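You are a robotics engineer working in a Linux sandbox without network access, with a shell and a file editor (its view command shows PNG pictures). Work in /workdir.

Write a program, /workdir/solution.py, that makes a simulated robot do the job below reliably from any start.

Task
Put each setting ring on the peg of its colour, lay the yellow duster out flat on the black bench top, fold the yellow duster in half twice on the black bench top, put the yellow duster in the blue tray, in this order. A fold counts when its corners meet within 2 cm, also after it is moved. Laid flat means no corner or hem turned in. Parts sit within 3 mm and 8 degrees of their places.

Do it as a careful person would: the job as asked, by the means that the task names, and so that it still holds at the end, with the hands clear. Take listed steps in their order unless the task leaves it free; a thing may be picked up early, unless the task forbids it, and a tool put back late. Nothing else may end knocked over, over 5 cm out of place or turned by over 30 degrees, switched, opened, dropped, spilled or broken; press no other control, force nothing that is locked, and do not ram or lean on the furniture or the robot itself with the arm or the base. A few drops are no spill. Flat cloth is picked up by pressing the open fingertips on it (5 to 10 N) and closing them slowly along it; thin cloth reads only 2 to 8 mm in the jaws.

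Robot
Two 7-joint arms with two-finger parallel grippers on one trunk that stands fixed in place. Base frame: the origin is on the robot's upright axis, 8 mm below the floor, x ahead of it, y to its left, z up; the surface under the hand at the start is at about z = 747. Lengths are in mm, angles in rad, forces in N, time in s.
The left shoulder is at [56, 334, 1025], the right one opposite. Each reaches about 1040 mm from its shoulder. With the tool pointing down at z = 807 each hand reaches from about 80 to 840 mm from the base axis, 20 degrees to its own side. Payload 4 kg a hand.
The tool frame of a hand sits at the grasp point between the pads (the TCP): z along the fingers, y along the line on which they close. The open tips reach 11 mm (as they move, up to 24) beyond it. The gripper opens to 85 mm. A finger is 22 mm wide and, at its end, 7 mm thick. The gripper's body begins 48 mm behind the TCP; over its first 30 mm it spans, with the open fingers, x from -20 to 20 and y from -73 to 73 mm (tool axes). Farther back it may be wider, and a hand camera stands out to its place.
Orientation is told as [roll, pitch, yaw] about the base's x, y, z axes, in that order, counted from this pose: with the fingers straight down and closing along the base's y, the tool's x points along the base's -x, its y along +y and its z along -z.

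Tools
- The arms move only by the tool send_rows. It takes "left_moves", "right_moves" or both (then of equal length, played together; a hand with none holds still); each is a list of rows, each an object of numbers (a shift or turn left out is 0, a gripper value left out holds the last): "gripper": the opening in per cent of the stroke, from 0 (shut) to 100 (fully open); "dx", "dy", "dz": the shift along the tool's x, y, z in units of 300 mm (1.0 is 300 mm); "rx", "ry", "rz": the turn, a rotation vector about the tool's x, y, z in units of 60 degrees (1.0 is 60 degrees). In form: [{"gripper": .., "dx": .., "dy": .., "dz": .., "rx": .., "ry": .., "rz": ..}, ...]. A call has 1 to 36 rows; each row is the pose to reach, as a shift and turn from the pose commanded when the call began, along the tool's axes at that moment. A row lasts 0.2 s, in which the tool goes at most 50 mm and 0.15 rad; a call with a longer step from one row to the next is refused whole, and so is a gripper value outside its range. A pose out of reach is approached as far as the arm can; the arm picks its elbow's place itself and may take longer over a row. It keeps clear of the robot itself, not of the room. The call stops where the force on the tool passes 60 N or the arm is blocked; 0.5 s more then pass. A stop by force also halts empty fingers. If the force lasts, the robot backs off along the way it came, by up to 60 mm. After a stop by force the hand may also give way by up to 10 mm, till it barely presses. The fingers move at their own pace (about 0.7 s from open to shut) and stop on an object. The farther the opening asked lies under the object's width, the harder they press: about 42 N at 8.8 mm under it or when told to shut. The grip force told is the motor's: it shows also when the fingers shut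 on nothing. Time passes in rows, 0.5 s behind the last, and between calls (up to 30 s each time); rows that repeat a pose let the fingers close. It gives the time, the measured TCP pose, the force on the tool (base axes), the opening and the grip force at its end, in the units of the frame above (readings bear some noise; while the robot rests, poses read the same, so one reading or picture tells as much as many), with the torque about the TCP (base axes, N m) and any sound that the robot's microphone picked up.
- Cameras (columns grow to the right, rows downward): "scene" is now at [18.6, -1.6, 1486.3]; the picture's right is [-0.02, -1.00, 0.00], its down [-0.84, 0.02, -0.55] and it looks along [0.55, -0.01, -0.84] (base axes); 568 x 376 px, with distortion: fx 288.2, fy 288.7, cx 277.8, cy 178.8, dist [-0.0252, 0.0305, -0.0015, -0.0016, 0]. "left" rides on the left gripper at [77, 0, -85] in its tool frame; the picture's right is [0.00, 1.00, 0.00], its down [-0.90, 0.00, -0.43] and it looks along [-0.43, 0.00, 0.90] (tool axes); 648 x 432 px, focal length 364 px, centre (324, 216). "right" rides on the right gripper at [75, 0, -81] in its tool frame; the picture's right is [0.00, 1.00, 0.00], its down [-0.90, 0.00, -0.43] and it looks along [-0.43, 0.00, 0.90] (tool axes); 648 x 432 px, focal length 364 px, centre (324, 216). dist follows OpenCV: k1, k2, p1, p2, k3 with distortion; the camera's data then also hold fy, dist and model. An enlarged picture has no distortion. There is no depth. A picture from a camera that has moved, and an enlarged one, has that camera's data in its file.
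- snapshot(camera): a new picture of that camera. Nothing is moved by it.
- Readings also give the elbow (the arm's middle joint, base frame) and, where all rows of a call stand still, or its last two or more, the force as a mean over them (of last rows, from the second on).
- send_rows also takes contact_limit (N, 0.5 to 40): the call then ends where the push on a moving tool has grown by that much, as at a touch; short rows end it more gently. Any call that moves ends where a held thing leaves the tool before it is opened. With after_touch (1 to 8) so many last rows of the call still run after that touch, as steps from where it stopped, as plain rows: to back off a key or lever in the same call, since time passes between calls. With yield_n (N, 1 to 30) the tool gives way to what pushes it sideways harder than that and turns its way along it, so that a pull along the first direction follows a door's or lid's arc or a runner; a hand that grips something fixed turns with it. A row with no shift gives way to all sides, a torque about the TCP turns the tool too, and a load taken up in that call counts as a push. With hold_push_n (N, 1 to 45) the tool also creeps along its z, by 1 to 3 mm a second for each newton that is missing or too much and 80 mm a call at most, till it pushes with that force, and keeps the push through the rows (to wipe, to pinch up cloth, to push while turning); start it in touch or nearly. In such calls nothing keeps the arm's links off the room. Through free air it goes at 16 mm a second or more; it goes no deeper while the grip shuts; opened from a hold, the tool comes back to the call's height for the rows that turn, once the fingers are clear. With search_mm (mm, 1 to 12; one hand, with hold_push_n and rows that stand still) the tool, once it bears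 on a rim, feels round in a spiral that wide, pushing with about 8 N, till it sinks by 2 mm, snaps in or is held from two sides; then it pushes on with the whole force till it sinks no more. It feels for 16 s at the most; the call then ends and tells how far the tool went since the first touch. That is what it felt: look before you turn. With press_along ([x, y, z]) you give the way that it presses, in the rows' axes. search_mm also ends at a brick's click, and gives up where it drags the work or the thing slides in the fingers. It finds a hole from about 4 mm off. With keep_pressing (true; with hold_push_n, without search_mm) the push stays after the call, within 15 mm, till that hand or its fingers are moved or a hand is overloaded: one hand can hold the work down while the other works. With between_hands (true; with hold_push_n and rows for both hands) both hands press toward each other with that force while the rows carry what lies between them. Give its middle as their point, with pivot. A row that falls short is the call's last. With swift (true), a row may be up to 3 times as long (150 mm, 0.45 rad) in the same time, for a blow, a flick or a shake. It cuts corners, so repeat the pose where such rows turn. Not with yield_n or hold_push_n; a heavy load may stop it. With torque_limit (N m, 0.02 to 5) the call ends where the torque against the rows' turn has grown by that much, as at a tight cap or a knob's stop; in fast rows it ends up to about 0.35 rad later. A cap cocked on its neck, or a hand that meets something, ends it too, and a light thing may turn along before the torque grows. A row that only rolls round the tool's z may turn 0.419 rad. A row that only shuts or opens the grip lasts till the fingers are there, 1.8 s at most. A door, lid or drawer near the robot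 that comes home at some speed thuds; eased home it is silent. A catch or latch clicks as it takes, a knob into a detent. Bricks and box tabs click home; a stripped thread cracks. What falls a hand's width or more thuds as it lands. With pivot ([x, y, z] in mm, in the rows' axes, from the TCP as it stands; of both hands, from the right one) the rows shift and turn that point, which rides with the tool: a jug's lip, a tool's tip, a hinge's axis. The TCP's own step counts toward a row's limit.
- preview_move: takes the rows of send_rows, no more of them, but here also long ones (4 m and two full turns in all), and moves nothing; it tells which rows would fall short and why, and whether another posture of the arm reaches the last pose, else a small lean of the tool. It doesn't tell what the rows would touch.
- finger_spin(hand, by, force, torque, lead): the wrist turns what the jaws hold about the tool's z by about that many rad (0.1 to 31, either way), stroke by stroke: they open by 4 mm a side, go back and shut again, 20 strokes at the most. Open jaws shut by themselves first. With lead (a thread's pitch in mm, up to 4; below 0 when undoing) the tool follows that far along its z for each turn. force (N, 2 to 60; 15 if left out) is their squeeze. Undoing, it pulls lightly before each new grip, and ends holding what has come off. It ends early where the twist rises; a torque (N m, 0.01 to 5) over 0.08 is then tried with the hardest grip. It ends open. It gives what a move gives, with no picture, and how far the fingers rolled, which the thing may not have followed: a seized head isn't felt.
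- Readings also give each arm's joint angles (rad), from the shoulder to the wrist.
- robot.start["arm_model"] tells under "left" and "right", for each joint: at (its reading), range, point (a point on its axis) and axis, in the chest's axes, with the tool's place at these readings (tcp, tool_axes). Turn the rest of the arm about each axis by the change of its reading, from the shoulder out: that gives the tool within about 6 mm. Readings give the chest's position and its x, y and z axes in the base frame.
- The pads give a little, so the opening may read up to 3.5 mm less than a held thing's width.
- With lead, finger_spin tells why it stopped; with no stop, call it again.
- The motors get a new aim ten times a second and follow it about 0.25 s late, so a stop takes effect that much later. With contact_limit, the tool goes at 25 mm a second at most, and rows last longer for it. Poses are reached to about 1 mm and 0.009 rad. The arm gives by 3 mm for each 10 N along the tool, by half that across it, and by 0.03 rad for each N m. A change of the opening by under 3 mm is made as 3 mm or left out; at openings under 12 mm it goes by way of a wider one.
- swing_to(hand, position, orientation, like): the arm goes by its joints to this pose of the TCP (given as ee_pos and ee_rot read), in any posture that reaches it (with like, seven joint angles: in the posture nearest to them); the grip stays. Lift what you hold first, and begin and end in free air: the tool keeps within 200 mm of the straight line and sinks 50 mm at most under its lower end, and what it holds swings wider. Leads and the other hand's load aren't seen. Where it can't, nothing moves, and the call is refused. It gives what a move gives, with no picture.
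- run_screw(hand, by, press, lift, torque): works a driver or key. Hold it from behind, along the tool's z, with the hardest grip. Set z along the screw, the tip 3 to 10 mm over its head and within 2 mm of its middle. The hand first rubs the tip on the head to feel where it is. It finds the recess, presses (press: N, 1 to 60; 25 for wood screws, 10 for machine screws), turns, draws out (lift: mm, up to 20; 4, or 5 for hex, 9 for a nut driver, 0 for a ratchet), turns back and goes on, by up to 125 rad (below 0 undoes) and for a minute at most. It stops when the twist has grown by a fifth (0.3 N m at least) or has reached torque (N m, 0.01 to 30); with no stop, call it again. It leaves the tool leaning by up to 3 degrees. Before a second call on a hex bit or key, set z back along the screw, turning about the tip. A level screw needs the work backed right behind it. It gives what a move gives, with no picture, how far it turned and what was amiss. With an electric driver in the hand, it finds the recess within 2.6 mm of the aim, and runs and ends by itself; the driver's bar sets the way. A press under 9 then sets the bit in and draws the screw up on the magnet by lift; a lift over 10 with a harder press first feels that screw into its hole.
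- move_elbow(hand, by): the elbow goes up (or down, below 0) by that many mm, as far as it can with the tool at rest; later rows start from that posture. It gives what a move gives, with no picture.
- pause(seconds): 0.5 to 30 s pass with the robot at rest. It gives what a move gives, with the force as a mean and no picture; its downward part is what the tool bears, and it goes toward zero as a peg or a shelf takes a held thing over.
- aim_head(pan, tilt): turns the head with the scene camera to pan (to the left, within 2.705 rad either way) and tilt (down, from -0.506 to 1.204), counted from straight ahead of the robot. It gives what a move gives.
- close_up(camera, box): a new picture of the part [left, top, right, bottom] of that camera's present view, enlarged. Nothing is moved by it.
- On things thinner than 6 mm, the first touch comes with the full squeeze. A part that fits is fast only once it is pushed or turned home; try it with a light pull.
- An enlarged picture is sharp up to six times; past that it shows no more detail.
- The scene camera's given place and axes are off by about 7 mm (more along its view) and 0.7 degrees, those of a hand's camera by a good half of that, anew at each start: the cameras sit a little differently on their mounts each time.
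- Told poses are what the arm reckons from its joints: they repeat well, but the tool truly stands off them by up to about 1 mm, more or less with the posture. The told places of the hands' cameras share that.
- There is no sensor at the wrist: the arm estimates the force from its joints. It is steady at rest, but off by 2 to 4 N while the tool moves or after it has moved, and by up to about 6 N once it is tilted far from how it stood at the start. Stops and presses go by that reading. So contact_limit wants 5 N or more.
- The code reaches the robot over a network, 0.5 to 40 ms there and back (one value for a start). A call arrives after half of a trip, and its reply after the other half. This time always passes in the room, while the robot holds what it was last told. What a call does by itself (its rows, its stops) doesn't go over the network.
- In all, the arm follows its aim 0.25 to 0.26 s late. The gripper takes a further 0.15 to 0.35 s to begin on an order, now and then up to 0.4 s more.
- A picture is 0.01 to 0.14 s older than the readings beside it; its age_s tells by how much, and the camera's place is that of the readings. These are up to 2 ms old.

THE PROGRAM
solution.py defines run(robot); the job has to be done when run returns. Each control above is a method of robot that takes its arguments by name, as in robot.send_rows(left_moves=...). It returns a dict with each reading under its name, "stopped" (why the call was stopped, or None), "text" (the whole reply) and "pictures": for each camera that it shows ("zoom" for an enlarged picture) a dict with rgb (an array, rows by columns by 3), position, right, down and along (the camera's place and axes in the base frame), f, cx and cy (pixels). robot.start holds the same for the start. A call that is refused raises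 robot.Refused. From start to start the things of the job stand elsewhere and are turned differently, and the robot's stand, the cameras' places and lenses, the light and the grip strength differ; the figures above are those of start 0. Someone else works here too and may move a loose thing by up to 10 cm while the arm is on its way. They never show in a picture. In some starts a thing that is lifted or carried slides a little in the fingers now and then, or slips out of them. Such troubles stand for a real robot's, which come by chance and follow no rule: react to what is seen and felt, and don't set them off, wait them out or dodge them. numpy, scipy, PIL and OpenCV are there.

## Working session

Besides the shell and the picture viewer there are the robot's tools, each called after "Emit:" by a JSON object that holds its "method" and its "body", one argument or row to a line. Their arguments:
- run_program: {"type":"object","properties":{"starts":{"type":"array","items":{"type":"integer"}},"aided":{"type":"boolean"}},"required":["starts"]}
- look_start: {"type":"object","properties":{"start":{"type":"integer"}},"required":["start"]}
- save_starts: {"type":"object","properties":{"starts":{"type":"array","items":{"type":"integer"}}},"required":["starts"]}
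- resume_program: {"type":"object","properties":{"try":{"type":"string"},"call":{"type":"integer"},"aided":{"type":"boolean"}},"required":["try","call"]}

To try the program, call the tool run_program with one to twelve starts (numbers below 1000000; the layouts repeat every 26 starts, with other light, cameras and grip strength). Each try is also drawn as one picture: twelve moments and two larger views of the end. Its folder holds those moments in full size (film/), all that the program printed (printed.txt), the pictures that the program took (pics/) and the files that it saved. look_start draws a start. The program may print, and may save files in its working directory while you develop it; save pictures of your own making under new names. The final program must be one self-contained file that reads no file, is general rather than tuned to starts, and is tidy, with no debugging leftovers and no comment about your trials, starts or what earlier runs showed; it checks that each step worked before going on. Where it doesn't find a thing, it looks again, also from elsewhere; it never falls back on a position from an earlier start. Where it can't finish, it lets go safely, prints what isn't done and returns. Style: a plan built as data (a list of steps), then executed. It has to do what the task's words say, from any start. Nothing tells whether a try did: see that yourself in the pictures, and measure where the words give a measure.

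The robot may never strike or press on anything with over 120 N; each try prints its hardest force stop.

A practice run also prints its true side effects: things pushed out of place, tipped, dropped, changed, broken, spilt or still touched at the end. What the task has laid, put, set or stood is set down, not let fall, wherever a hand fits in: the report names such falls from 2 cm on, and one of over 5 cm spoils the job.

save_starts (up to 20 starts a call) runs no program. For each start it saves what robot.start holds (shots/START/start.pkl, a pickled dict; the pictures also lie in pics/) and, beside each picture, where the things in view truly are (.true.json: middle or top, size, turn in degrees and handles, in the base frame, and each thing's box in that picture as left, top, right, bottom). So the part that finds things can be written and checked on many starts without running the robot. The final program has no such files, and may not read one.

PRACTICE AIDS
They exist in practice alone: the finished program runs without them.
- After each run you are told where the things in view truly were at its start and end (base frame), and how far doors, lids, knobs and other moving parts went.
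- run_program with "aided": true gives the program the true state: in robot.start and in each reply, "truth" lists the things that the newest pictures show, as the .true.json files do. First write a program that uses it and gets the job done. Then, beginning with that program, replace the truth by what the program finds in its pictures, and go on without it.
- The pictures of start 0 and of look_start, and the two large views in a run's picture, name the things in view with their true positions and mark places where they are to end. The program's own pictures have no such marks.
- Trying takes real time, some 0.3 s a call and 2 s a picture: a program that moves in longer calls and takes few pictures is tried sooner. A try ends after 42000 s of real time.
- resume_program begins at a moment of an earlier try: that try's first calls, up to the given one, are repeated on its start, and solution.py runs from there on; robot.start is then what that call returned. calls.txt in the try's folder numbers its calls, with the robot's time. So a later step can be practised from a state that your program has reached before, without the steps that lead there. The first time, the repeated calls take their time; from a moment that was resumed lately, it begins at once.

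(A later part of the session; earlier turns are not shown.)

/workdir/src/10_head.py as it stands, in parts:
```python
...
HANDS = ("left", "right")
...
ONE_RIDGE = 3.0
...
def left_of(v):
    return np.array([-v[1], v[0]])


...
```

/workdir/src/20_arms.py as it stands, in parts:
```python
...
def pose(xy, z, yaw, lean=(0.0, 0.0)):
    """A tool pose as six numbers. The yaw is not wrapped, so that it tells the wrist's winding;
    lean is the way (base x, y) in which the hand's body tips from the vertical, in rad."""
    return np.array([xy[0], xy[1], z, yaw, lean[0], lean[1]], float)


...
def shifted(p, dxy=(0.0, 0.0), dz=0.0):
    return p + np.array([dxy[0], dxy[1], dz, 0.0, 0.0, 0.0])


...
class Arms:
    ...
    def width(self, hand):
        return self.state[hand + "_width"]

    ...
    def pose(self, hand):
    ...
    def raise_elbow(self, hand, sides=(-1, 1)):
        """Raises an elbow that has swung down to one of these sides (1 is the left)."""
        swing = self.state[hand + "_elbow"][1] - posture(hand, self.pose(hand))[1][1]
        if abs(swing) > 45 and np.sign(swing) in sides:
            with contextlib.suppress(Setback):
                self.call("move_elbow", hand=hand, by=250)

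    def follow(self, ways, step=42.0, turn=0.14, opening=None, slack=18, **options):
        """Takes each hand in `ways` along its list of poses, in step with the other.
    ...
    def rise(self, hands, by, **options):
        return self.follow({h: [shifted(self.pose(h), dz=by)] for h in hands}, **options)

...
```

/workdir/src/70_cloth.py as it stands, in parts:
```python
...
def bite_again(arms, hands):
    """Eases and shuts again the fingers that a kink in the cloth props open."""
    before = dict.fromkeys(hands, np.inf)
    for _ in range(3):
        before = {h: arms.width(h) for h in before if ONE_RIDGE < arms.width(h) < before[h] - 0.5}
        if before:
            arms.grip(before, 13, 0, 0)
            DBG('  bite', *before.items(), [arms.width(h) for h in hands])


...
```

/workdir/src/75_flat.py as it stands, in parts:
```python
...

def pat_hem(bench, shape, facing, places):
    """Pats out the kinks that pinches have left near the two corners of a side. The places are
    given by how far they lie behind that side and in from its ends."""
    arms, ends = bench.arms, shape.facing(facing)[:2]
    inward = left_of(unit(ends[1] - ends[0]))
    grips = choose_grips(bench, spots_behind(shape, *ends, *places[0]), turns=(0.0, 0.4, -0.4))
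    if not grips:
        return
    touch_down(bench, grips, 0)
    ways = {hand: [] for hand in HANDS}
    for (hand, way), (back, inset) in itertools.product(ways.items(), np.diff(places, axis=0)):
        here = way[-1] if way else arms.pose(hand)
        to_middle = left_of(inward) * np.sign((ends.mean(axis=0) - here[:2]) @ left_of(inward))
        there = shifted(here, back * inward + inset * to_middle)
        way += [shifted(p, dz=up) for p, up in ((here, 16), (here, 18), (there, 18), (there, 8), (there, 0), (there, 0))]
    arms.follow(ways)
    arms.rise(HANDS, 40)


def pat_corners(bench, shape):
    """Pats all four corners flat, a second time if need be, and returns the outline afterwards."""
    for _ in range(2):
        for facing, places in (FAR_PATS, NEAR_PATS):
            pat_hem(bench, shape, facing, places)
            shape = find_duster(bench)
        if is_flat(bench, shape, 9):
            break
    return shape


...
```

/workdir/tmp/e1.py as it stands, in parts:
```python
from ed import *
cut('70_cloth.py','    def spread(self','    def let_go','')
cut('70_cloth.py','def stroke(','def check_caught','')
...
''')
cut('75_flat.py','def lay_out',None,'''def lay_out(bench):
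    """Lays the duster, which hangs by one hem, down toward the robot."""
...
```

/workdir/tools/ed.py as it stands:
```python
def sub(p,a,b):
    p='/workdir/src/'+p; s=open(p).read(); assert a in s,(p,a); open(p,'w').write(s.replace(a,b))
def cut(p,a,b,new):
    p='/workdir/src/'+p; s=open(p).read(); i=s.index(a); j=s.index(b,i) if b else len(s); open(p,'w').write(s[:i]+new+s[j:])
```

```bash
cd /workdir; cat src/78_fold.py src/80_plan.py src/dev.py; cat tools/full.sh tools/res.sh
```

```text
# ---------------------------------------------------------------------------------------------
# Folding the duster and putting it away
# ---------------------------------------------------------------------------------------------

Pinch = namedtuple("Pinch", "inset span behind")

FIRST_FOLD = Pinch(inset=50, span=38, behind=4.5)
SECOND_FOLD = Pinch(inset=31, span=63, behind=-0.5)


def take_by_middle(bench, shape, ways, pinch):
    """Pinches the cloth on its middle line across the first of these headings that the arms can
    manage. Hems stand up a little, and so seem to lie farther off than they do."""
    for way in ways:
        middle, ahead, _, width = shape.frame(way)
        DBG('  frame', middle, ahead * 1000, _, width, bench.duster_side)
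        middle = middle - [2.5, 0] - pinch.behind * ahead
        aside = (width / 2 - pinch.inset) * left_of(ahead)
        spots = [(middle + side * aside, heading(aside)) for side in (1, -1)]
        grips = choose_grips(bench, spots, swing=ways[0] - way)
        if grips:
            return take_up(bench, grips, heading(ahead), pinch.span)
    fetch(bench, shape)
    raise Spoilt("the duster had to be brought within reach")


def fold(bench, carry, length, width, laid_way, lean):
    """Lifts cloth by its middle line and lays it down, folded, behind that line, which then
    faces about the heading `laid_way`."""
    stations = choose_runway(carry, length, width,
                             partial(runway, bench, length, length / 2 - 22, lean), laid_way, 0.6)
    carry.through(Station(carry.start, 60, carry.way, 0), Station(carry.start, length + 10, carry.way, 0),
                  *stations)
    carry.let_go(stations[-1])
    bench.crease = carry.way


def corners_meet(shape, length, width, ways):
    """Whether the cloth has that size and the corners stacked toward these headings meet, with
    something to spare for what is still to be done with it."""
    apart_by = max(shape.overhang(length, width), *map(shape.corner_gap, ways))
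    DBG('  meet', shape.overhang(length, width), *map(shape.corner_gap, ways))
    return shape.is_rectangle(length, width, 26) and apart_by < CORNERS_MEET - 4


def fold_once(bench):
    side, shape = bench.duster_side, find_duster(bench)
    if not is_flat(bench, shape, 22):
        raise Spoilt("the duster no longer lies flat")
    carry = take_by_middle(bench, shape, (-np.pi / 2, 0.0), FIRST_FOLD)
    fold(bench, carry, side / 2, side, -np.pi / 2, 0.17)
    if not corners_meet(find_duster(bench), side, side / 2, bench.crease + np.pi * np.array([0.75, 1.25])):
        raise Spoilt("the corners of the first fold do not meet")


def fold_again(bench):
    side, shape = bench.duster_side, find_duster(bench)
    if not shape.is_rectangle(side, side / 2, 28):
        raise Spoilt("the first fold has come apart")
    carry = take_by_middle(bench, shape, [bench.crease + np.pi / 2], SECOND_FOLD)
    fold(bench, carry, side / 2, side / 2, heading(bench.front[1]), 0.5)
    if not corners_meet(find_duster(bench), side / 2, side / 2, [bench.crease + 0.75 * np.pi]):
        raise Spoilt("the corners of the second fold do not meet")


def take_by_closed_corner(bench, shape, hand):
    """Pinches the folded duster where both creases meet, for there a pull acts on all layers."""
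    corner = shape.outermost(toward(bench.crease - np.pi / 4))
    way = heading(corner - shape.middle)
    spot = corner - (22 + 6 * min(bench.misses, 2)) * toward(way), way
    return take_up(bench, choose_grips(bench, [spot], [[hand]], (0.0, 0.3, -0.3)), way, 56)


def way_into_tray(carry, shape):
    """The stations by which the folded duster is slid to the tray and drawn in over a corner."""
    tray = carry.bench.outlines["tray"]
    middle = tray.mean(axis=0)
    diagonal = max(tray - middle, key=lambda half: half @ (toward(carry.way) + unit(middle - carry.start)))
    ahead, way = unit(diagonal), carry.way + wrap(heading(diagonal) - carry.way)
    rim, end = middle - diagonal + 12 * ahead, middle + (dist(carry.start, shape.middle) - 2) * ahead
    slide = rim - min(60, (rim - carry.start) @ ahead - 10) * ahead - carry.start
    swerve = wrap(heading(slide) - way) * min(np.linalg.norm(slide) / 300, 0.8)
    return [Station(carry.start + 0.1 * slide, 10, carry.way, 0),
            Station(carry.start + 0.5 * slide, 10, way + swerve, 0),
            Station(carry.start + slide, 12, way + swerve / 2, 0),
            Station(rim - 25 * ahead, 48, way + swerve / 3, 0),
            Station(rim + 25 * ahead, 44, way + swerve / 5, 0),
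            Station(end - 35 * ahead, 42, way, 0), Station(end, 35, way, 0), Station(end, 15, way, 0)]


def slide_into_tray(bench, shape):
    carry = take_by_closed_corner(bench, shape, nearer_hand(bench.outlines["tray"].mean(axis=0)))
    stations = way_into_tray(carry, shape)
    for part in (stations[:2], stations[2:4], stations[4:7], stations[7:]):
        check_unmoved(bench, "tray", "blue", TRAY_HEIGHT)
        carry.through(*part, step=20)
        bench.crease = carry.way + np.pi / 4
    carry.let_go(stations[-1], 44)


def put_in_tray(bench):
    side = bench.duster_side / 2
    for moved in (False, True):
        find_tray(bench)
        shape = find_duster(bench)
        DBG('  meet', shape.corner_gap(bench.crease + 0.75 * np.pi))
        if not shape.is_rectangle(side, side, 38) or shape.corner_gap(bench.crease + 0.75 * np.pi) > CORNERS_MEET - 2:
            raise Spoilt("the folds have come apart")
        DBG('  in tray', max(gap([bench.outlines["tray"]], xy) for xy in shape.hull))
        if max(gap([bench.outlines["tray"]], xy) for xy in shape.hull) < 0:
            return
        if moved:
            raise Setback("the duster does not lie within the tray")
        slide_into_tray(bench, shape)


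# ---------------------------------------------------------------------------------------------
# The plan
# ---------------------------------------------------------------------------------------------

Step = namedtuple("Step", "aim action tries rests_on", defaults=(3, None))

LAY_FLAT = Step("lay the duster out flat", lay_flat, 10)
STEPS = [
    Step("move the hands out of the way", get_ready),
    Step("measure the bench's height", feel_bench),
    Step("find the pegs", find_stand),
    Step("find the duster", find_duster),
    Step("find the tray", find_tray),
    Step("find the rings", find_rings),
    *(Step(f"put the {colour} ring on its peg", partial(put_ring, colour=colour), 7) for colour in COLOURS),
    Step("fit the head's camera to the hand's", calibrate_head),
    LAY_FLAT,
    Step("fold the duster in half", fold_once, 5, LAY_FLAT),
    Step("fold the duster in half again", fold_again, 5, LAY_FLAT),
    Step("put the duster in the tray", put_in_tray, 5, LAY_FLAT),
    Step("see that the rings are still on their pegs", check_rings),
]


def let_go_safely(bench):
    """Sets down what the hands hold, opens them a little and takes them out of the way."""
    arms = bench.arms
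    for _ in range(3):
        if bench.put_back:
            with contextlib.suppress(Setback):
                bench.put_back()
    bench.put_back = None
    for hand in filter(arms.holds, HANDS):
        with contextlib.suppress(Setback):
            arms.rise([hand], bench.level(5) - arms.position(hand)[2], step=5, contact_limit=8)
        arms.grip([hand], arms.width(hand) + 25)
    with contextlib.suppress(Setback):
        bench.rest()


def execute(bench, steps):
    """Takes the steps in order; repeats one that fails, after the one it rests on if need be."""
    at, failures = 0, Counter()
    while at < len(steps):
        step = steps[at]
        try:
            DBG('STEP', step.aim, bench)
            step.action(bench)
            at += 1
        except (Setback, ValueError, IndexError, cv2.error) as trouble:
            DBG('SETBACK', trouble)
            print(f"Could not {step.aim} this time: {trouble}")
            let_go_safely(bench)
            failures[step.aim] += 1
            if isinstance(trouble, Spoilt) and step.rests_on:
                at = steps.index(step.rests_on)
            if failures[step.aim] >= step.tries:
                print("Not done: " + "; ".join(step.aim for step in steps[at:]))
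                return
    print("All steps are done.")


def run(robot):
    execute(Bench(robot), STEPS)

# ---- development harness (not part of the final program) ----
import time, pickle
A=np.array; rad=np.radians; DEV=None; MOST=600
np.set_printoptions(precision=1,suppress=True,linewidth=200)
class Dev:
    def __init__(s,robot,verbose=True):
        s._r=robot; s.Refused=robot.Refused; s.n=0; s.start=robot.start; s.T={}; s.v=verbose; s.log=open('log.txt','w'); s.cam=None; s.t0=time.time()
        if 'left_ee_pos' not in s.start: s.start=s.pause(seconds=0.5)
        s.note(s.start); globals()['DEV']=s; s.shapes=[]
    def note(s,o):
        for x in o.get('truth',[]): s.T[x['name']]=x
    def say(s,*a):
        print(*a,file=s.log,flush=True)
        if s.v: print(*a)
    def __getattr__(s,name):
        def f(**k):
            t=time.time()
            try: o=getattr(s._r,name)(**k)
            except s._r.Refused as e:
                s.say('>> REFUSED',name,e); raise
            s.n+=1; s.note(o)
            if s.n>MOST: raise SystemExit('dev guard')
            if 'left_ee_pos' in o:
                ex=[l for l in o['text'].split('\n') if not l.startswith(('t:','left_','right_','chest','head pan','left joints','right joints'))]
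                nr=len(k.get('left_moves',k.get('right_moves',[])))
                s.say('>>',s.n,name[:5],nr,f"{time.time()-t:.0f}s t{o['t']}",*[f"| {h[0]} {o[h+'_ee_pos']} y{np.degrees(o[h+'_ee_rot'][2]):.0f} F{o.get(h+'_mean force',o[h+'_contact_force'])} w{o[h+'_width']} e{o[h+'_elbow'][1]:.0f} j{o[h+'_joint angles'][6]:.1f}" for h in HANDS if h+'_moves' in k or k.get('hand')==h or name=='pause'],*[e[:160] for e in ex])
            else: print('>>',s.n,name,k if name!='preview_move' else '',file=s.log,flush=True)
            return o
        return f
    def see(s,P=None,r=220,name='',cam='scene'):
        if P is None or s.cam is None or cam!='scene':
            o=s.snapshot(camera=cam); c=o['pictures'][cam]
            if cam=='scene': s.cam=c
        else: c=s.cam
        if P is not None:
            d=A(P,float)-c['position']; z=d@c['along']; u=c['cx']+c['f']*(d@c['right'])/z; v=c['cy']+c['f']*(d@c['down'])/z
            H,W=c['rgb'].shape[:2]; h=min(r*c['f']/z,H/2); w=min(h*1.5,W/2); u=np.clip(u,w,W-w); v=np.clip(v,h,H-h)
            o=s.close_up(camera=cam,box=[int(u-w),int(v-h),int(u+w),int(v+h)]); c=o['pictures']['zoom']
        cv2.imwrite(f'v{s.n:03d}_{name}.png',c['rgb'][:,:,::-1]); s.tell(name); return c
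    def tell(s,name=''):
        d=s.T.get('yellow duster')
        if d: s.say('   duster',name,A(d['own_corners']).astype(int).tolist(),'open',d['lies_open'],'top',d['top_z'],{k:v for k,v in d.items() if k not in('name','centre','corners','own_corners','lies_open','top_z')} or '')
    @property
    def C(s): return A(s.T['yellow duster']['own_corners'])[:,:2]
    @property
    def z(s): return s.T['black bench top']['top'][2]
PARK={'left':pose((330,400),1030,np.pi),'right':pose((330,-400),1030,np.pi)}
def home(a):
    for h in HANDS:
        a.call('swing_to',hand=h,position=list(PARK[h][:3]),orientation=[0,0,float(np.pi)],like=[-0.25,0.15,0,1.9,0,1.1,0])
def park(a): a.follow({h:[PARK[h]] for h in HANDS})
def DBG(*a):
    if a[0]=='STEP':
        if a[1].startswith(('lay','pat','fold','put the duster')): save_state(DEV,a[2])
        a=a[:2]
    if a[0]=='SETBACK':
        print('#',DEV.n,end=' ')
        if not isinstance(a[1],Setback): import traceback; print(traceback.format_exc()[-600:])
    np.set_printoptions(precision=1,suppress=True,linewidth=200,legacy='1.25')
    f=lambda x: round(float(x),2) if isinstance(x,(float,np.floating)) else tuple(map(f,x)) if isinstance(x,tuple) else x
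    t=' '.join(str(f(x)) for x in a).replace('array(','').replace('])',']')
    print(f'#{DEV.n}',t,file=DEV.log,flush=True)
def spread(r):
    C=A(r.T['yellow duster']['own_corners']); return [int(dist(C[i],C[j])) for i,j in ((0,1),(1,2),(2,3),(3,0),(0,2),(1,3))]
def SHOW(x):
    r=DEV
    if isinstance(x,View): cv2.imwrite(f'w{r.n:03d}.png',np.uint8(np.clip(x.rgb,0,255))[:,:,::-1]); return
    v=x.plan.view; im=np.uint8(np.clip(v.rgb,0,255))[:,:,::-1].copy(); z=x.plan.z
    for u in v.pixels(x.outline[::4],z): cv2.circle(im,tuple(np.round(u).astype(int)),0,(255,0,255),1)
    for u in v.pixels(x.corners,z): cv2.circle(im,tuple(np.round(u).astype(int)),6,(0,255,0),1)
    d=r.T.get('yellow duster')
    if d:
        for i,c in enumerate(d['own_corners']):
            u=v.pixels(c[:2],c[2]).astype(int); cv2.circle(im,tuple(u),2,(0,0,255),-1); cv2.putText(im,str(i),tuple(u+6),0,0.5,(255,255,255),1)
        cv2.putText(im,f"{d['lies_open']} {spread(r)}",(65,im.shape[0]-8),0,0.7,(255,255,255),1); DBG('TRUE',d['lies_open'],spread(r),A(d['own_corners']).astype(int).tolist())
    cv2.imwrite(f'v{r.n:03d}.png',im)
    r.shapes.append(dict(n=r.n,rgb=np.uint8(np.clip(v.rgb,0,255)),place=v.place,axes=v.axes,lens=v.lens,z=z,outline=x.outline,truth=d)); pickle.dump(r.shapes,open('shapes.pkl','wb'))

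KEEP=('z','front','outlines','pegs','ring_hand','head','duster_side','crease','edges','radii','seated')
def save_state(r,b):
    import base64
    d={k:getattr(b,k) for k in KEEP if hasattr(b,k)}; d['pegs']={c:tuple(p) for c,p in b.pegs.items()}; d['errors']=b.eyes.errors
    open(f'state{r.n:03d}.txt','w').write(base64.b64encode(pickle.dumps(d)).decode())
def load_state(r,text):
    import base64
    d=pickle.loads(base64.b64decode(text)); r.start=dict(r.start,pictures={}); b=Bench(r)
    for c,e in d.pop('errors').items(): b.eyes.errors[c][:]=e
    d['pegs']={c:Round(*p) for c,p in d['pegs'].items()}; b.__dict__.update(d); p,n=b.edges[-1]; b.arms.wall=p-30*n,n
    for c in ('scene',*HANDS): b.eyes.whole(c)
    return b
def layers(r,way):
    C=A(r.T['yellow duster']['own_corners']); D=C-C.mean(0); return np.round(np.c_[D[:,:2]@toward(way),D[:,:2]@left_of(toward(way)),D[:,2]]).astype(int).tolist()
def snap(b,cam,name=''):
    v=b.eyes.whole(cam); cv2.imwrite(f'w{DEV.n:03d}{name}.png',np.uint8(np.clip(v.rgb,0,255))[:,:,::-1])
def side_cam(b,hand,xy,frm,d=200):
    # a low sideways look with a hand camera from heading frm
    seat,sight=b.eyes.seat(hand); p=pose(xy,b.z,wound(hand,xy,frm+np.pi),0.75*toward(frm)); p[:3]-=axes_of(p)@(seat+d*sight); p[2]=max(p[2],b.level(25)); b.go({hand:p},opening=85); b.eyes.whole(hand)
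def zoom(b,cam,xy,half,h=10): SHOW(b.eyes.close(cam,xy,b.z+h,half))
def variant():
    import os
    for k in range(100):
        try: os.close(os.open(f'/tmp/variant_{k}',os.O_CREAT|os.O_EXCL)); return k
        except FileExistsError: pass
#!/bin/bash
/workdir/tools/exp.sh <<'X'
def run(robot):
    r=Dev(robot,False); b=Bench(r); execute(b,STEPS)
    if r.T: print(spread(r))
X
#!/bin/bash
# res.sh RUN statefile-number  < experiment body (gets r, b)
cd /workdir; { echo "STATE='$(cat runs/$1/state$2.txt)'"; echo "def run(robot):"; echo "    r=Dev(robot,False); b=bench=load_state(r,STATE); arms=b.arms"; sed 's/^/    /'; } | tools/exp.sh
```

```bash
cd /workdir; grep -h "  bite" runs/*/log.txt | head -80; ls runs | tail -15; cat tools/exp.sh; cat tools/log.sh
```

```text
#16   bite ('left', 3.7) ('right', 3.3) [1.9, 4.4]
#54   bite ('right', 3.7) [2.2, 3.7]
#88   bite ('right', 7.0) [2.2, 3.0]
078_start65
078_start66
078_start67
078_start79
078_start84
079_start66
080_start66
081_start66
082_start66
083_start66
084_start66
085_start66
086_start66
087_start66
088_start79
#!/bin/bash
# solution.py = library + harness + experiment (stdin, or the last one with "again")
cd /workdir; [ "$1" = again ] || cat > tmp/exp.py
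rm -f /tmp/variant_*; cat src/[0-8]*.py src/dev.py tmp/exp.py > solution.py; python3 tools/lint.py
#!/bin/bash
# debug lines of a run from a pattern on
sed -n "/${2:-STEP lay_flat}/,\$p" /workdir/runs/$1/log.txt | grep '^#' | cut -c1-${3:-230}
```

```bash
cd /workdir; tools/log.sh $(ls runs | tail -1) "" 220 | head -120
```

```text
(no output)
```

```bash
cd /workdir; cut -c1-250 runs/088_start79/log.txt | head -150
```

```text
>> 1 snapshot {'camera': 'scene'}
>> 2 snapshot {'camera': 'left'}
>> 3 snapshot {'camera': 'right'}
#3 STEP lay the duster out flat
>> 4 send_ 22 1s t339.6 | l [581.1, 412.2, 877.8] y178 F[-2.9, 1.6, -1.3] w34.4 e515 j-0.3 | r [234.5, 419.9, 868.3] y-47 F[-0.4, -1.3, 0.0] w34.4 e17 j0.9 right hand out of reach, approached as far as the arm can: row 1 (row 1: the arm would meet th
>> 5 send_ 7 6s t350.2 | r [263.3, 173.9, 916.6] y-87 F[-0.8, -0.8, 1.0] w34.4 e-140 j0.5
>> 6 swing 0 2s t354.1 | r [330.1, -400.5, 1030.6] y180 F[1.5, -0.6, 1.7] w34.4 e-339 j0.2
>> 7 send_ 3 2s t358.2 | l [505.6, 408.9, 923.6] y178 F[-3.1, 2.0, 0.0] w34.4 e546 j-0.4
>> 8 swing 0 2s t362.3 | l [329.9, 400.2, 1029.7] y-180 F[-1.7, -0.3, 0.0] w34.4 e332 j0.2
>> 9 snapshot {'camera': 'scene'}
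>> 10 close_up {'camera': 'scene', 'box': [56, 154, 290, 309]}
#10 TRUE 0.86 [264, 352, 261, 348, 434, 442] [[237, 476, 744], [217, 212, 740], [569, 196, 740], [585, 457, 741]]
#10   hem 180.0 311.78 14.02 8.94 5.13
#10   hem 180.0 311.78 14.02 8.94 5.13
#10   hem 90.0 351.57 10.06 14.02 2.79
#10   hem -90.0 360.27 8.94 21.09 4.68
#10   grips ('left', [268.5, 464. ], [266.,  -0.,  -0.]) ('right', [248.2, 176.7], [266.,  -0.,  -0.]) 98.42
>> 11 send_ 18 2s t366.9 | l [267.8, 462.6, 813.6] y-94 F[-3.0, 0.1, 1.2] w38.5 e393 j-0.7 | r [247.7, 175.9, 809.3] y-94 F[1.1, 0.4, -0.4] w38.5 e-67 j0.1
>> 12 send_ 11 3s t369.6 | l [268.6, 463.8, 764.7] y-94 F[-0.9, -0.9, -0.5] w38.5 e442 j-0.6 | r [248.7, 176.4, 766.0] y-94 F[-0.3, -0.2, 0.4] w38.5 e-50 j0.1
>> 13 close_up {'camera': 'scene', 'box': [38, 146, 306, 323]}
#13   strayed 0.0
>> 14 send_ 3 4s t370.8 | l [269.2, 464.1, 763.5] y-94 F[-1.62, -1.32, 5.87] w38.9 e444 j-0.6 | r [248.9, 177.7, 764.2] y-94 F[0.44, -2.19, 5.27] w38.5 e-49 j0.1
>> 15 send_ 6 25s t377.9 | l [269.4, 464.5, 766.8] y-94 F[-2.77, -0.18, 7.88] w3.7 e439 j-0.6 | r [248.1, 178.7, 765.8] y-94 F[1.05, -1.81, 7.71] w3.3 e-49 j0.1
>> 16 send_ 3 19s t385.6 | l [268.9, 464.2, 769.2] y-94 F[-1.54, -0.22, -0.69] w1.9 e436 j-0.6 | r [247.9, 178.9, 766.7] y-94 F[-0.08, -1.96, 1.77] w4.4 e-50 j0.1
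#16   bite ('left', 3.7) ('right', 3.3) [1.9, 4.4]
#16   pinch [1.9, 4.4]
>> 17 send_ 4 4s t386.9 | l [268.2, 464.8, 827.8] y-94 F[-0.5, -1.5, -1.4] w1.9 e383 j-0.7 | r [249.0, 177.4, 828.2] y-94 F[2.0, -1.8, 0.3] w4.4 e-74 j0.1
>> 18 send_ 18 11s t391.1 | l [519.6, 141.7, 1142.7] y-90 F[-1.8, 1.2, 0.0] w1.9 e262 j-1.9 | r [520.4, -142.6, 1144.5] y-90 F[0.6, -0.7, 0.5] w4.4 e-291 j1.1
>> 19 send_ 7 6s t393.2 | l [519.4, 161.0, 1143.5] y-90 F[-2.1, 0.6, -0.4] w1.9 e270 j-1.9 | r [519.4, -159.3, 1143.7] y-90 F[0.6, -1.3, -0.4] w0.0 e-299 j1.1 stopped in row 7 (right hand): the held thing left the tool; the commanded pose is now the 
#19 SETBACK the duster slipped out of the fingers
>> 20 send_ 14 8s t397.0 | r [329.6, -400.0, 1030.7] y-180 F[2.1, -0.5, 0.3] w34.0 e-332 j0.3
>> 21 send_ 35 17s t404.5 | l [530.5, -140.3, 799.0] y-90 F[-2.0, 0.5, 0.1] w1.9 e75 j-2.4
>> 22 send_ 1 2s t405.8 | l [530.5, -139.6, 798.4] y-89 F[-1.46, 0.38, -0.17] w34.0 e75 j-2.4
>> 23 send_ 18 2s t410.2 | l [332.1, 401.0, 1029.9] y180 F[-3.1, -0.4, -0.5] w34.0 e330 j0.3
#23 STEP lay the duster out flat
>> 24 snapshot {'camera': 'scene'}
>> 25 close_up {'camera': 'scene', 'box': [250, 164, 417, 275]}
#25 TRUE 0.3 [299, 133, 42, 252, 278, 103] [[554, -129, 740], [263, -197, 761], [283, -67, 741], [303, -102, 754]]
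#25   hem 180.0 207.06 12.12 14.65 23.63
#25   grips ('left', [315.3, -67.1], [90.6, -0. ,  0. ]) ('right', [ 317.1, -253.1], [90.6, -0. ,  0. ]) 32.74
>> 26 send_ 15 2s t414.3 | l [314.6, -68.3, 812.8] y91 F[-3.3, -0.4, -1.3] w38.1 e166 j0.1 | r [316.4, -253.5, 812.7] y91 F[0.4, -1.7, 1.5] w38.1 e-300 j-1.9
>> 27 move_ 0 1s t415.6 | l [315.0, -67.8, 813.1] y91 F[-1.2, -0.2, -2.5] w38.1 e146 j0.3 left hand out of reach, approached as far as the arm can: row 1
>> 28 send_ 10 3s t418.1 | l [315.7, -66.4, 765.4] y90 F[-0.6, 0.3, 0.6] w38.1 e121 j0.3 | r [317.5, -253.0, 765.0] y90 F[1.6, -1.6, 4.2] w38.1 e-282 j-1.9
>> 29 close_up {'camera': 'scene', 'box': [209, 148, 447, 305]}
#29   strayed 0.0
>> 30 send_ 3 3s t419.3 | l [316.2, -67.1, 762.8] y90 F[-0.55, 0.73, 5.81] w38.5 e121 j0.3 | r [317.7, -252.8, 764.5] y90 F[1.62, -1.99, 4.98] w38.1 e-282 j-1.9
>> 31 send_ 6 24s t426.4 | l [315.4, -68.1, 764.4] y90 F[-2.4, 0.01, 7.69] w2.2 e120 j0.3 | r [317.1, -252.7, 765.9] y90 F[0.46, -0.21, 7.71] w2.2 e-282 j-1.9
#31   pinch [2.2, 2.2]
>> 32 send_ 4 5s t427.7 | l [316.4, -67.0, 829.3] y90 F[-2.9, 0.3, -0.4] w2.2 e152 j0.3 | r [316.6, -252.6, 831.3] y90 F[0.6, 0.9, -1.0] w2.2 e-304 j-1.9
>> 33 send_ 15 13s t431.3 | l [519.1, 91.6, 1142.7] y90 F[-2.2, 2.6, -2.5] w2.2 e270 j1.0 | r [520.1, -92.6, 1143.4] y90 F[0.3, -1.4, 0.3] w2.2 e-244 j-2.1
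>> 34 send_ 23 14s t435.2 | l [518.9, 135.4, 1143.8] y89 F[-0.3, -0.4, -0.7] w2.2 e295 j1.1 | r [519.5, -136.2, 1143.3] y89 F[0.6, 0.2, 0.2] w1.9 e-272 j-2.0 stopped in row 17 (left hand): the force on the tool changed by as much as was asked; the co
#34   span 259.48
>> 35 close_up {'camera': 'scene', 'box': [168, 64, 392, 212]}
#35   runway [537.9 284.8] -2.29 -36.35
>> 36 send_ 36 29s t443.5 | l [543.6, 416.3, 777.9] y87 F[-1.6, -1.1, -0.9] w2.2 e372 j1.9 | r [532.4, 154.1, 776.1] y87 F[0.1, -1.1, 1.2] w1.9 e-75 j-2.5
>> 37 close_up {'camera': 'scene', 'box': [60, 150, 302, 311]}
#37 TRUE 0.53 [205, 195, 209, 216, 288, 296] [[320, 234, 751], [525, 223, 768], [543, 416, 740], [336, 450, 740]]
#37   hem 177.71 270.45 12.37 33.83 15.96
>> 38 send_ 36 26s t451.3 | l [197.6, 426.4, 1014.4] y116 F[-1.6, 2.0, -1.4] w2.2 e391 j1.2 | r [187.5, 171.7, 1013.2] y101 F[-0.8, -1.7, 0.7] w1.9 e-134 j-2.8
>> 39 send_ 15 14s t455.6 | l [544.1, 412.9, 778.1] y116 F[-3.0, 0.1, -1.1] w2.2 e282 j1.8 | r [533.6, 157.1, 780.0] y71 F[-0.2, 0.1, 2.1] w2.2 e-73 j-2.8
>> 40 close_up {'camera': 'scene', 'box': [60, 150, 302, 311]}
#40 TRUE 0.58 [287, 198, 198, 326, 379, 319] [[278, 140, 740], [555, 214, 755], [543, 412, 740], [350, 458, 740]]
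#40   hem 177.71 338.95 14.09 9.38 17.13
>> 41 send_ 1 6s t457.7 | l [544.2, 412.9, 778.1] y116 F[-2.99, 0.11, -0.96] w34.4 e281 j1.8 | r [533.3, 156.4, 778.1] y71 F[1.31, -0.71, 1.24] w34.0 e-73 j-2.8
>> 42 send_ 4 3s t459.2 | l [542.7, 414.6, 878.1] y116 F[-1.0, 1.0, -0.4] w34.4 e276 j1.7 | r [532.7, 154.9, 878.8] y71 F[0.0, 0.0, 1.1] w34.0 e-83 j-2.7
>> 43 send_ 17 3s t463.7 | l [330.4, 399.9, 1030.2] y180 F[-2.2, 0.8, -0.8] w34.4 e371 j0.1 | r [327.2, -398.2, 1032.0] y180 F[-0.3, -0.9, 0.9] w34.4 e-323 j0.3
>> 44 swing 0 2s t466.6 | l [330.3, 400.0, 1030.0] y180 F[0.0, -1.1, 0.4] w34.4 e339 j0.2
>> 45 snapshot {'camera': 'scene'}
>> 46 close_up {'camera': 'scene', 'box': [85, 149, 292, 286]}
#46 TRUE 0.61 [290, 216, 194, 326, 392, 321] [[278, 140, 740], [559, 214, 746], [542, 430, 752], [350, 458, 740]]
#46   hem 180.0 338.74 12.69 6.88 16.53
#46   grips ('left', [385.2, 437.8], [257.7,  -0. ,  -0. ]) ('right', [321. , 142.7], [257.7,  -0. ,  -0. ]) 145.8
>> 47 send_ 17 3s t471.5 | l [384.8, 437.8, 813.4] y-102 F[-1.5, 1.1, 1.4] w38.5 e339 j-0.6 | r [320.4, 141.8, 811.6] y-102 F[0.5, -1.7, 0.2] w38.5 e-126 j-0.2
>> 48 move_ 0 1s t473.0 | l [385.8, 437.8, 813.2] y-102 F[-0.6, 0.7, 0.6] w38.5 e383 j-0.9 left hand out of reach, approached as far as the arm can: row 1
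>> 49 move_ 0 1s t474.9 | r [320.4, 141.7, 811.6] y-102 F[0.9, 0.1, 0.9] w38.5 e-87 j0.2 right hand out of reach, approached as far as the arm can: row 1
>> 50 send_ 10 4s t477.4 | l [385.1, 437.9, 765.6] y-102 F[-1.4, -0.6, -0.8] w38.5 e398 j-0.9 | r [321.0, 142.6, 765.2] y-102 F[0.5, -0.7, 1.8] w38.5 e-68 j0.1
>> 51 close_up {'camera': 'scene', 'box': [69, 142, 302, 296]}
#51   strayed 61.22
>> 52 send_ 3 3s t478.6 | l [385.6, 437.6, 763.2] y-102 F[-2.2, -1.08, 6.68] w38.9 e399 j-0.9 | r [321.0, 143.2, 764.1] y-102 F[0.11, -1.3, 5.89] w38.5 e-67 j0.1
>> 53 send_ 6 26s t485.7 | l [386.1, 438.0, 764.7] y-102 F[-0.91, -0.05, 7.76] w2.2 e398 j-0.9 | r [322.3, 144.4, 765.4] y-102 F[0.67, -2.27, 7.27] w3.7 e-68 j0.1
>> 54 send_ 3 10s t488.4 | r [322.1, 144.3, 765.7] y-102 F[0.25, -1.26, 0.71] w3.7 e-68 j0.1
#54   bite ('right', 3.7) [2.2, 3.7]
#54   pinch [2.2, 3.7]
>> 55 send_ 4 5s t489.7 | l [384.9, 437.5, 830.5] y-102 F[0.7, 1.8, -0.7] w2.2 e374 j-0.9 | r [322.0, 143.2, 827.0] y-102 F[1.0, -0.2, 0.9] w3.3 e-92 j0.2
>> 56 send_ 17 16s t494.4 | l [519.8, 151.4, 1143.8] y-90 F[-1.3, 1.5, 0.6] w2.2 e263 j-1.9 | r [519.4, -149.6, 1142.5] y-90 F[0.4, -0.8, 0.0] w3.3 e-289 j1.1
>> 57 send_ 4 5s t495.7 | l [519.6, 158.3, 1143.0] y-90 F[-0.2, -3.2, 0.7] w2.2 e265 j-1.9 | r [519.5, -158.2, 1143.6] y-90 F[1.6, 3.0, 0.2] w3.3 e-294 j1.1
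#57   span 304.43
>> 58 close_up {'camera': 'scene', 'box': [168, 64, 392, 212]}
#58   runway [537.9 284.8] -2.29 -29.22
>> 59 send_ 36 31s t504.5 | l [542.6, 438.9, 777.0] y-92 F[-2.7, -0.9, 0.4] w2.2 e322 j-0.9 | r [531.0, 128.7, 775.2] y-92 F[1.2, 1.0, 1.7] w3.7 e-102 j0.6
>> 60 close_up {'camera': 'scene', 'box': [60, 150, 302, 311]}
#60 TRUE 0.82 [266, 350, 260, 341, 436, 432] [[512, 102, 751], [246, 108, 740], [259, 458, 740], [519, 443, 742]]
#60   hem 177.71 348.28 22.77 8.91 4.84
>> 61 send_ 1 3s t505.7 | l [542.6, 438.9, 777.1] y-92 F[-2.66, -0.57, 0.33] w34.4 e322 j-0.9 | r [531.0, 128.5, 775.1] y-92 F[1.79, 0.62, 1.04] w34.4 e-102 j0.6
>> 62 send_ 4 2s t507.8 | l [544.1, 435.6, 877.4] y-92 F[-1.4, -1.7, 0.0] w34.4 e311 j-1.0 | r [531.7, 133.1, 877.8] y-93 F[0.6, -2.2, 0.2] w34.4 e-110 j0.6
>> 63 send_ 17 2s t511.9 | l [330.1, 401.0, 1030.2] y180 F[-1.9, 0.0, -0.3] w34.4 e336 j0.2 | r [331.5, -400.1, 1031.7] y-180 F[2.2, -1.5, 1.1] w34.4 e-334 j0.3
>> 64 snapshot {'camera': 'scene'}
>> 65 close_up {'camera': 'scene', 'box': [69, 152, 301, 306]}
#65 TRUE 0.84 [251, 350, 263, 330, 419, 433] [[497, 112, 745], [246, 108, 740], [259, 458, 740], [522, 442, 743]]
#65   hem 180.0 350.37 22.47 9.09 5.95
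#65   grips ('left', [298.8, 452.4], [267.4,  -0. ,  -0. ]) ('right', [283.4, 115.8], [267.4,  -0. ,  -0. ]) 161.09
>> 66 send_ 16 2s t515.8 | l [298.1, 452.3, 812.8] y-93 F[-2.0, 0.0, 0.0] w38.5 e365 j-0.7 | r [283.1, 115.4, 811.5] y-93 F[2.9, -0.9, 2.1] w38.5 e-117 j0.1
>> 67 send_ 10 4s t519.0 | l [299.3, 452.1, 765.4] y-93 F[-2.4, 1.1, 1.3] w38.5 e409 j-0.6 | r [283.5, 115.0, 765.3] y-93 F[0.6, -0.9, 2.6] w38.5 e-93 j0.1
>> 68 close_up {'camera': 'scene', 'box': [54, 147, 314, 319]}
#68   strayed 0.0
>> 69 send_ 3 2s t520.2 | l [299.2, 452.0, 763.6] y-93 F[-2.19, 0.55, 3.99] w38.9 e412 j-0.5 | r [283.8, 115.2, 763.8] y-93 F[0.63, -1.55, 5.35] w38.5 e-93 j0.1
>> 70 send_ 6 22s t527.3 | l [299.7, 452.3, 764.9] y-93 F[-1.97, 1.47, 7.43] w2.2 e412 j-0.5 | r [284.4, 117.0, 765.1] y-93 F[-0.61, -0.81, 7.36] w2.2 e-93 j0.1
#70   pinch [2.2, 2.2]
>> 71 send_ 4 6s t529.4 | l [299.5, 452.2, 829.9] y-93 F[-1.5, -1.4, -0.5] w2.2 e355 j-0.7 | r [284.1, 115.2, 828.8] y-93 F[-0.1, -1.7, 1.1] w2.2 e-124 j0.1
>> 72 send_ 18 13s t533.5 | l [520.3, 168.2, 1143.0] y-90 F[-0.7, 0.1, -1.2] w2.2 e247 j-1.8 | r [519.2, -169.5, 1142.0] y-90 F[-0.3, 0.1, 2.5] w2.2 e-319 j1.1
>> 73 close_up {'camera': 'scene', 'box': [168, 64, 392, 212]}
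#73   runway [537.9 284.8] -2.29 -29.22
>> 74 move_ 0 5s t535.3 | r [519.1, -169.5, 1141.6] y-90 F[2.9, -2.4, 0.2] w2.2 e-291 j1.2 right hand out of reach, approached as far as the arm can: row 1
>> 75 send_ 36 28s t543.8 | l [543.3, 452.3, 777.4] y-92 F[-2.6, 1.1, -0.1] w2.2 e277 j-0.7 | r [529.6, 117.7, 777.5] y-92 F[0.5, -1.1, 0.2] w2.2 e-106 j0.7
>> 76 close_up {'camera': 'scene', 'box': [60, 150, 302, 311]}
#76 TRUE 0.84 [267, 334, 264, 352, 441, 426] [[238, 118, 743], [505, 124, 742], [519, 458, 743], [255, 470, 742]]
#76   hem 177.71 352.32 14.22 11.61 4.58
>> 77 send_ 1 3s t545.2 | l [543.3, 452.3, 777.5] y-92 F[-2.61, 1.25, 0.02] w34.4 e277 j-0.7 | r [529.5, 117.7, 777.6] y-92 F[0.49, -1.08, 0.35] w34.4 e-106 j0.7
>> 78 send_ 4 2s t547.2 | l [545.6, 452.3, 877.6] y-92 F[-3.0, 0.9, 0.7] w34.4 e271 j-0.8 | r [531.9, 117.7, 877.3] y-92 F[0.1, 0.2, 0.5] w34.4 e-118 j0.7
>> 79 send_ 16 2s t551.1 | l [329.2, 400.4, 1029.2] y180 F[-0.9, -0.5, -1.3] w34.4 e347 j0.2 | r [328.0, -400.1, 1029.3] y180 F[-0.1, -0.1, 0.2] w34.4 e-335 j0.2
>> 80 snapshot {'camera': 'scene'}
>> 81 close_up {'camera': 'scene', 'box': [65, 153, 298, 308]}
#81 TRUE 0.86 [266, 336, 267, 352, 442, 428] [[238, 118, 743], [504, 121, 742], [522, 457, 742], [255, 470, 742]]
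#81   hem 180.0 352.51 10.31 13.56 3.0
#81   grips ('left', [268.8, 460.8], [266.9,  -0. ,  -0. ]) ('right', [250.8, 127.3], [266.9,  -0. ,  -0. ]) 133.5
>> 82 send_ 17 3s t556.0 | l [269.6, 461.3, 812.9] y-93 F[-1.9, 1.0, 0.0] w38.5 e351 j-0.3 | r [252.1, 127.5, 814.9] y-93 F[0.7, -2.0, 0.0] w38.5 e-105 j0.1
>> 83 move_ 0 1s t557.4 | l [269.7, 461.3, 813.0] y-93 F[-0.4, 0.8, -0.7] w38.5 e380 j-0.6 left hand out of reach, approached as far as the arm can: row 1
>> 84 send_ 11 2s t560.1 | l [268.5, 459.9, 766.0] y-93 F[-0.7, 0.9, -0.7] w38.5 e435 j-0.5 | r [250.1, 126.9, 765.2] y-93 F[-1.4, -3.2, 1.8] w38.5 e-80 j0.0
>> 85 close_up {'camera': 'scene', 'box': [48, 147, 313, 322]}
#85   strayed 0.0
>> 86 send_ 3 3s t561.3 | l [269.3, 460.4, 762.9] y-93 F[-1.68, -0.47, 4.95] w38.9 e442 j-0.5 | r [250.2, 127.7, 763.2] y-93 F[0.1, -3.85, 3.74] w38.9 e-79 j0.0
>> 87 send_ 6 20s t568.4 | l [268.8, 460.5, 764.8] y-93 F[-1.23, -0.49, 7.96] w2.2 e434 j-0.5 | r [251.7, 128.7, 764.9] y-93 F[1.07, -1.74, 7.73] w7.0 e-79 j0.0
>> 88 send_ 3 7s t571.2 | r [251.5, 128.6, 765.3] y-93 F[-1.27, -1.04, 1.88] w3.0 e-79 j0.0
#88   bite ('right', 7.0) [2.2, 3.0]
#88   pinch [2.2, 3.0]
>> 89 send_ 4 6s t573.3 | l [268.2, 460.3, 830.7] y-93 F[-1.7, 0.1, -0.8] w1.9 e364 j-0.6 | r [250.9, 127.5, 828.7] y-93 F[1.3, 0.4, -1.1] w3.0 e-112 j0.1
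>> 90 send_ 18 13s t578.2 | l [518.0, 166.4, 1145.1] y-90 F[-1.6, 0.3, -2.3] w1.9 e256 j-1.8 | r [518.8, -165.4, 1144.2] y-90 F[-1.2, -0.6, -0.2] w3.0 e-310 j1.1
>> 91 close_up {'camera': 'scene', 'box': [168, 64, 392, 212]}
#91   runway [254.1 305.8] 177.71 -77.16
>> 92 send_ 35 31s t586.8 | l [264.7, 474.5, 767.8] y-90 F[-0.7, 0.0, -0.3] w1.9 e447 j-0.8 | r [245.7, 138.9, 768.6] y-90 F[0.0, -0.2, -0.1] w3.0 e-67 j0.2
>> 93 send_ 1 4s t588.6 | l [264.7, 474.1, 766.9] y-90 F[0.0, 0.41, 0.23] w44.4 e448 j-0.8 | r [245.8, 138.9, 768.7] y-90 F[-0.01, -0.22, -0.21] w43.7 e-67 j0.2
>> 94 send_ 4 2s t589.9 | l [260.4, 471.2, 878.7] y-90 F[-0.5, -1.0, -1.1] w44.4 e358 j-0.9 | r [246.9, 140.0, 878.5] y-90 F[0.3, -1.2, 3.2] w43.7 e-118 j0.2
>> 95 send_ 16 2s t593.6 | l [331.4, 400.5, 1030.0] y-180 F[-1.0, -0.3, -0.9] w44.4 e332 j0.3 | r [328.0, -399.9, 1029.9] y180 F[1.7, 0.5, -0.2] w43.7 e-339 j0.2
>> 96 snapshot {'camera': 'scene'}
>> 97 close_up {'camera': 'scene', 'box': [61, 148, 302, 307]}
#97 TRUE 0.98 [347, 351, 352, 343, 495, 490] [[221, 135, 750], [567, 99, 747], [605, 448, 743], [254, 477, 747]]
#97   rect [351.7 352.  355.4 347.6] misfit 4.07 blunt 10.04 wavy 7.37 area 1.04
#97   grips ('right', [519.1, 112.2], [264.,  -0.,  -0.]) ('left', [554.3, 445.4], [264.,  -0.,  -0.]) 178.44
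>> 98 send_ 17 3s t598.3 | l [553.5, 445.5, 811.7] y-96 F[-0.9, 0.9, 0.4] w0.0 e365 j-1.1 | r [520.1, 112.8, 813.9] y-96 F[0.0, -3.0, 0.0] w0.0 e-100 j0.6
>> 99 send_ 11 3s t601.1 | l [553.7, 445.5, 765.1] y-96 F[-1.7, -1.6, 0.5] w0.0 e371 j-1.1 | r [519.0, 112.1, 765.3] y-96 F[2.3, -3.0, 2.1] w0.0 e-91 j0.7
```

```bash
cd /workdir; export PYTHONPATH=$PYTHONPATH:tools; python3 - <<'E'
from ed import *
cut('75_flat.py','    ways = {hand: [] for hand in HANDS}','def pat_corners','''    down = {hand: arms.pose(hand) for hand in HANDS}
    arms.rise(HANDS, 18)
    for back, inset in np.diff(places, axis=0):
        for hand, p in down.items():
            to_middle = left_of(inward) * np.sign((ends.mean(axis=0) - p[:2]) @ left_of(inward))
            down[hand] = shifted(p, back * inward + inset * to_middle)
            arms.raise_elbow(hand)
        arms.follow({h: [shifted(p, dz=up) for up in (18, 8, 0, 0, 16, 18)] for h, p in down.items()})


''')
sub('75_flat.py','''            pat_hem(bench, shape, facing, places)
''','''            with contextlib.suppress(Setback):
                pat_hem(bench, shape, facing, places)
''')
sub('70_cloth.py','''if ONE_RIDGE < arms.width(h) < before[h] - 0.5}''','''if arms.width(h) > ONE_RIDGE and abs(arms.width(h) - before[h]) > 0.5}''')
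E
sed -n '/^def pat_hem/,/^def sides_to_take/p' src/75_flat.py; tools/full.sh; nproc
```

```text
def pat_hem(bench, shape, facing, places):
    """Pats out the kinks that pinches have left near the two corners of a side. The places are
    given by how far they lie behind that side and in from its ends."""
    arms, ends = bench.arms, shape.facing(facing)[:2]
    inward = left_of(unit(ends[1] - ends[0]))
    grips = choose_grips(bench, spots_behind(shape, *ends, *places[0]), turns=(0.0, 0.4, -0.4))
    if not grips:
        return
    touch_down(bench, grips, 0)
    down = {hand: arms.pose(hand) for hand in HANDS}
    arms.rise(HANDS, 18)
    for back, inset in np.diff(places, axis=0):
        for hand, p in down.items():
            to_middle = left_of(inward) * np.sign((ends.mean(axis=0) - p[:2]) @ left_of(inward))
            down[hand] = shifted(p, back * inward + inset * to_middle)
            arms.raise_elbow(hand)
        arms.follow({h: [shifted(p, dz=up) for up in (18, 8, 0, 0, 16, 18)] for h, p in down.items()})


def pat_corners(bench, shape):
    """Pats all four corners flat, a second time if need be, and returns the outline afterwards."""
    for _ in range(2):
        for facing, places in (FAR_PATS, NEAR_PATS):
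            with contextlib.suppress(Setback):
                pat_hem(bench, shape, facing, places)
            shape = find_duster(bench)
        if is_flat(bench, shape, 9):
            break
    return shape


def sides_to_take(shape, opened):
2
```

```bash
cd /workdir; ls runs | tail -3; tail -5 solution.py; grep -n "abs(arms.width" solution.py
```

```text
086_start66
087_start66
088_start79
        try: os.close(os.open(f'/tmp/variant_{k}',os.O_CREAT|os.O_EXCL)); return k
        except FileExistsError: pass
def run(robot):
    r=Dev(robot,False); b=Bench(r); execute(b,STEPS)
    if r.T: print(spread(r))
1157:    if abs(arms.width(hand) + 1.5 - 2 * ring.radius) > 4 or held.support < 0.5:
1510:        before = {h: arms.width(h) for h in before if arms.width(h) > ONE_RIDGE and abs(arms.width(h) - before[h]) > 0.5}
```

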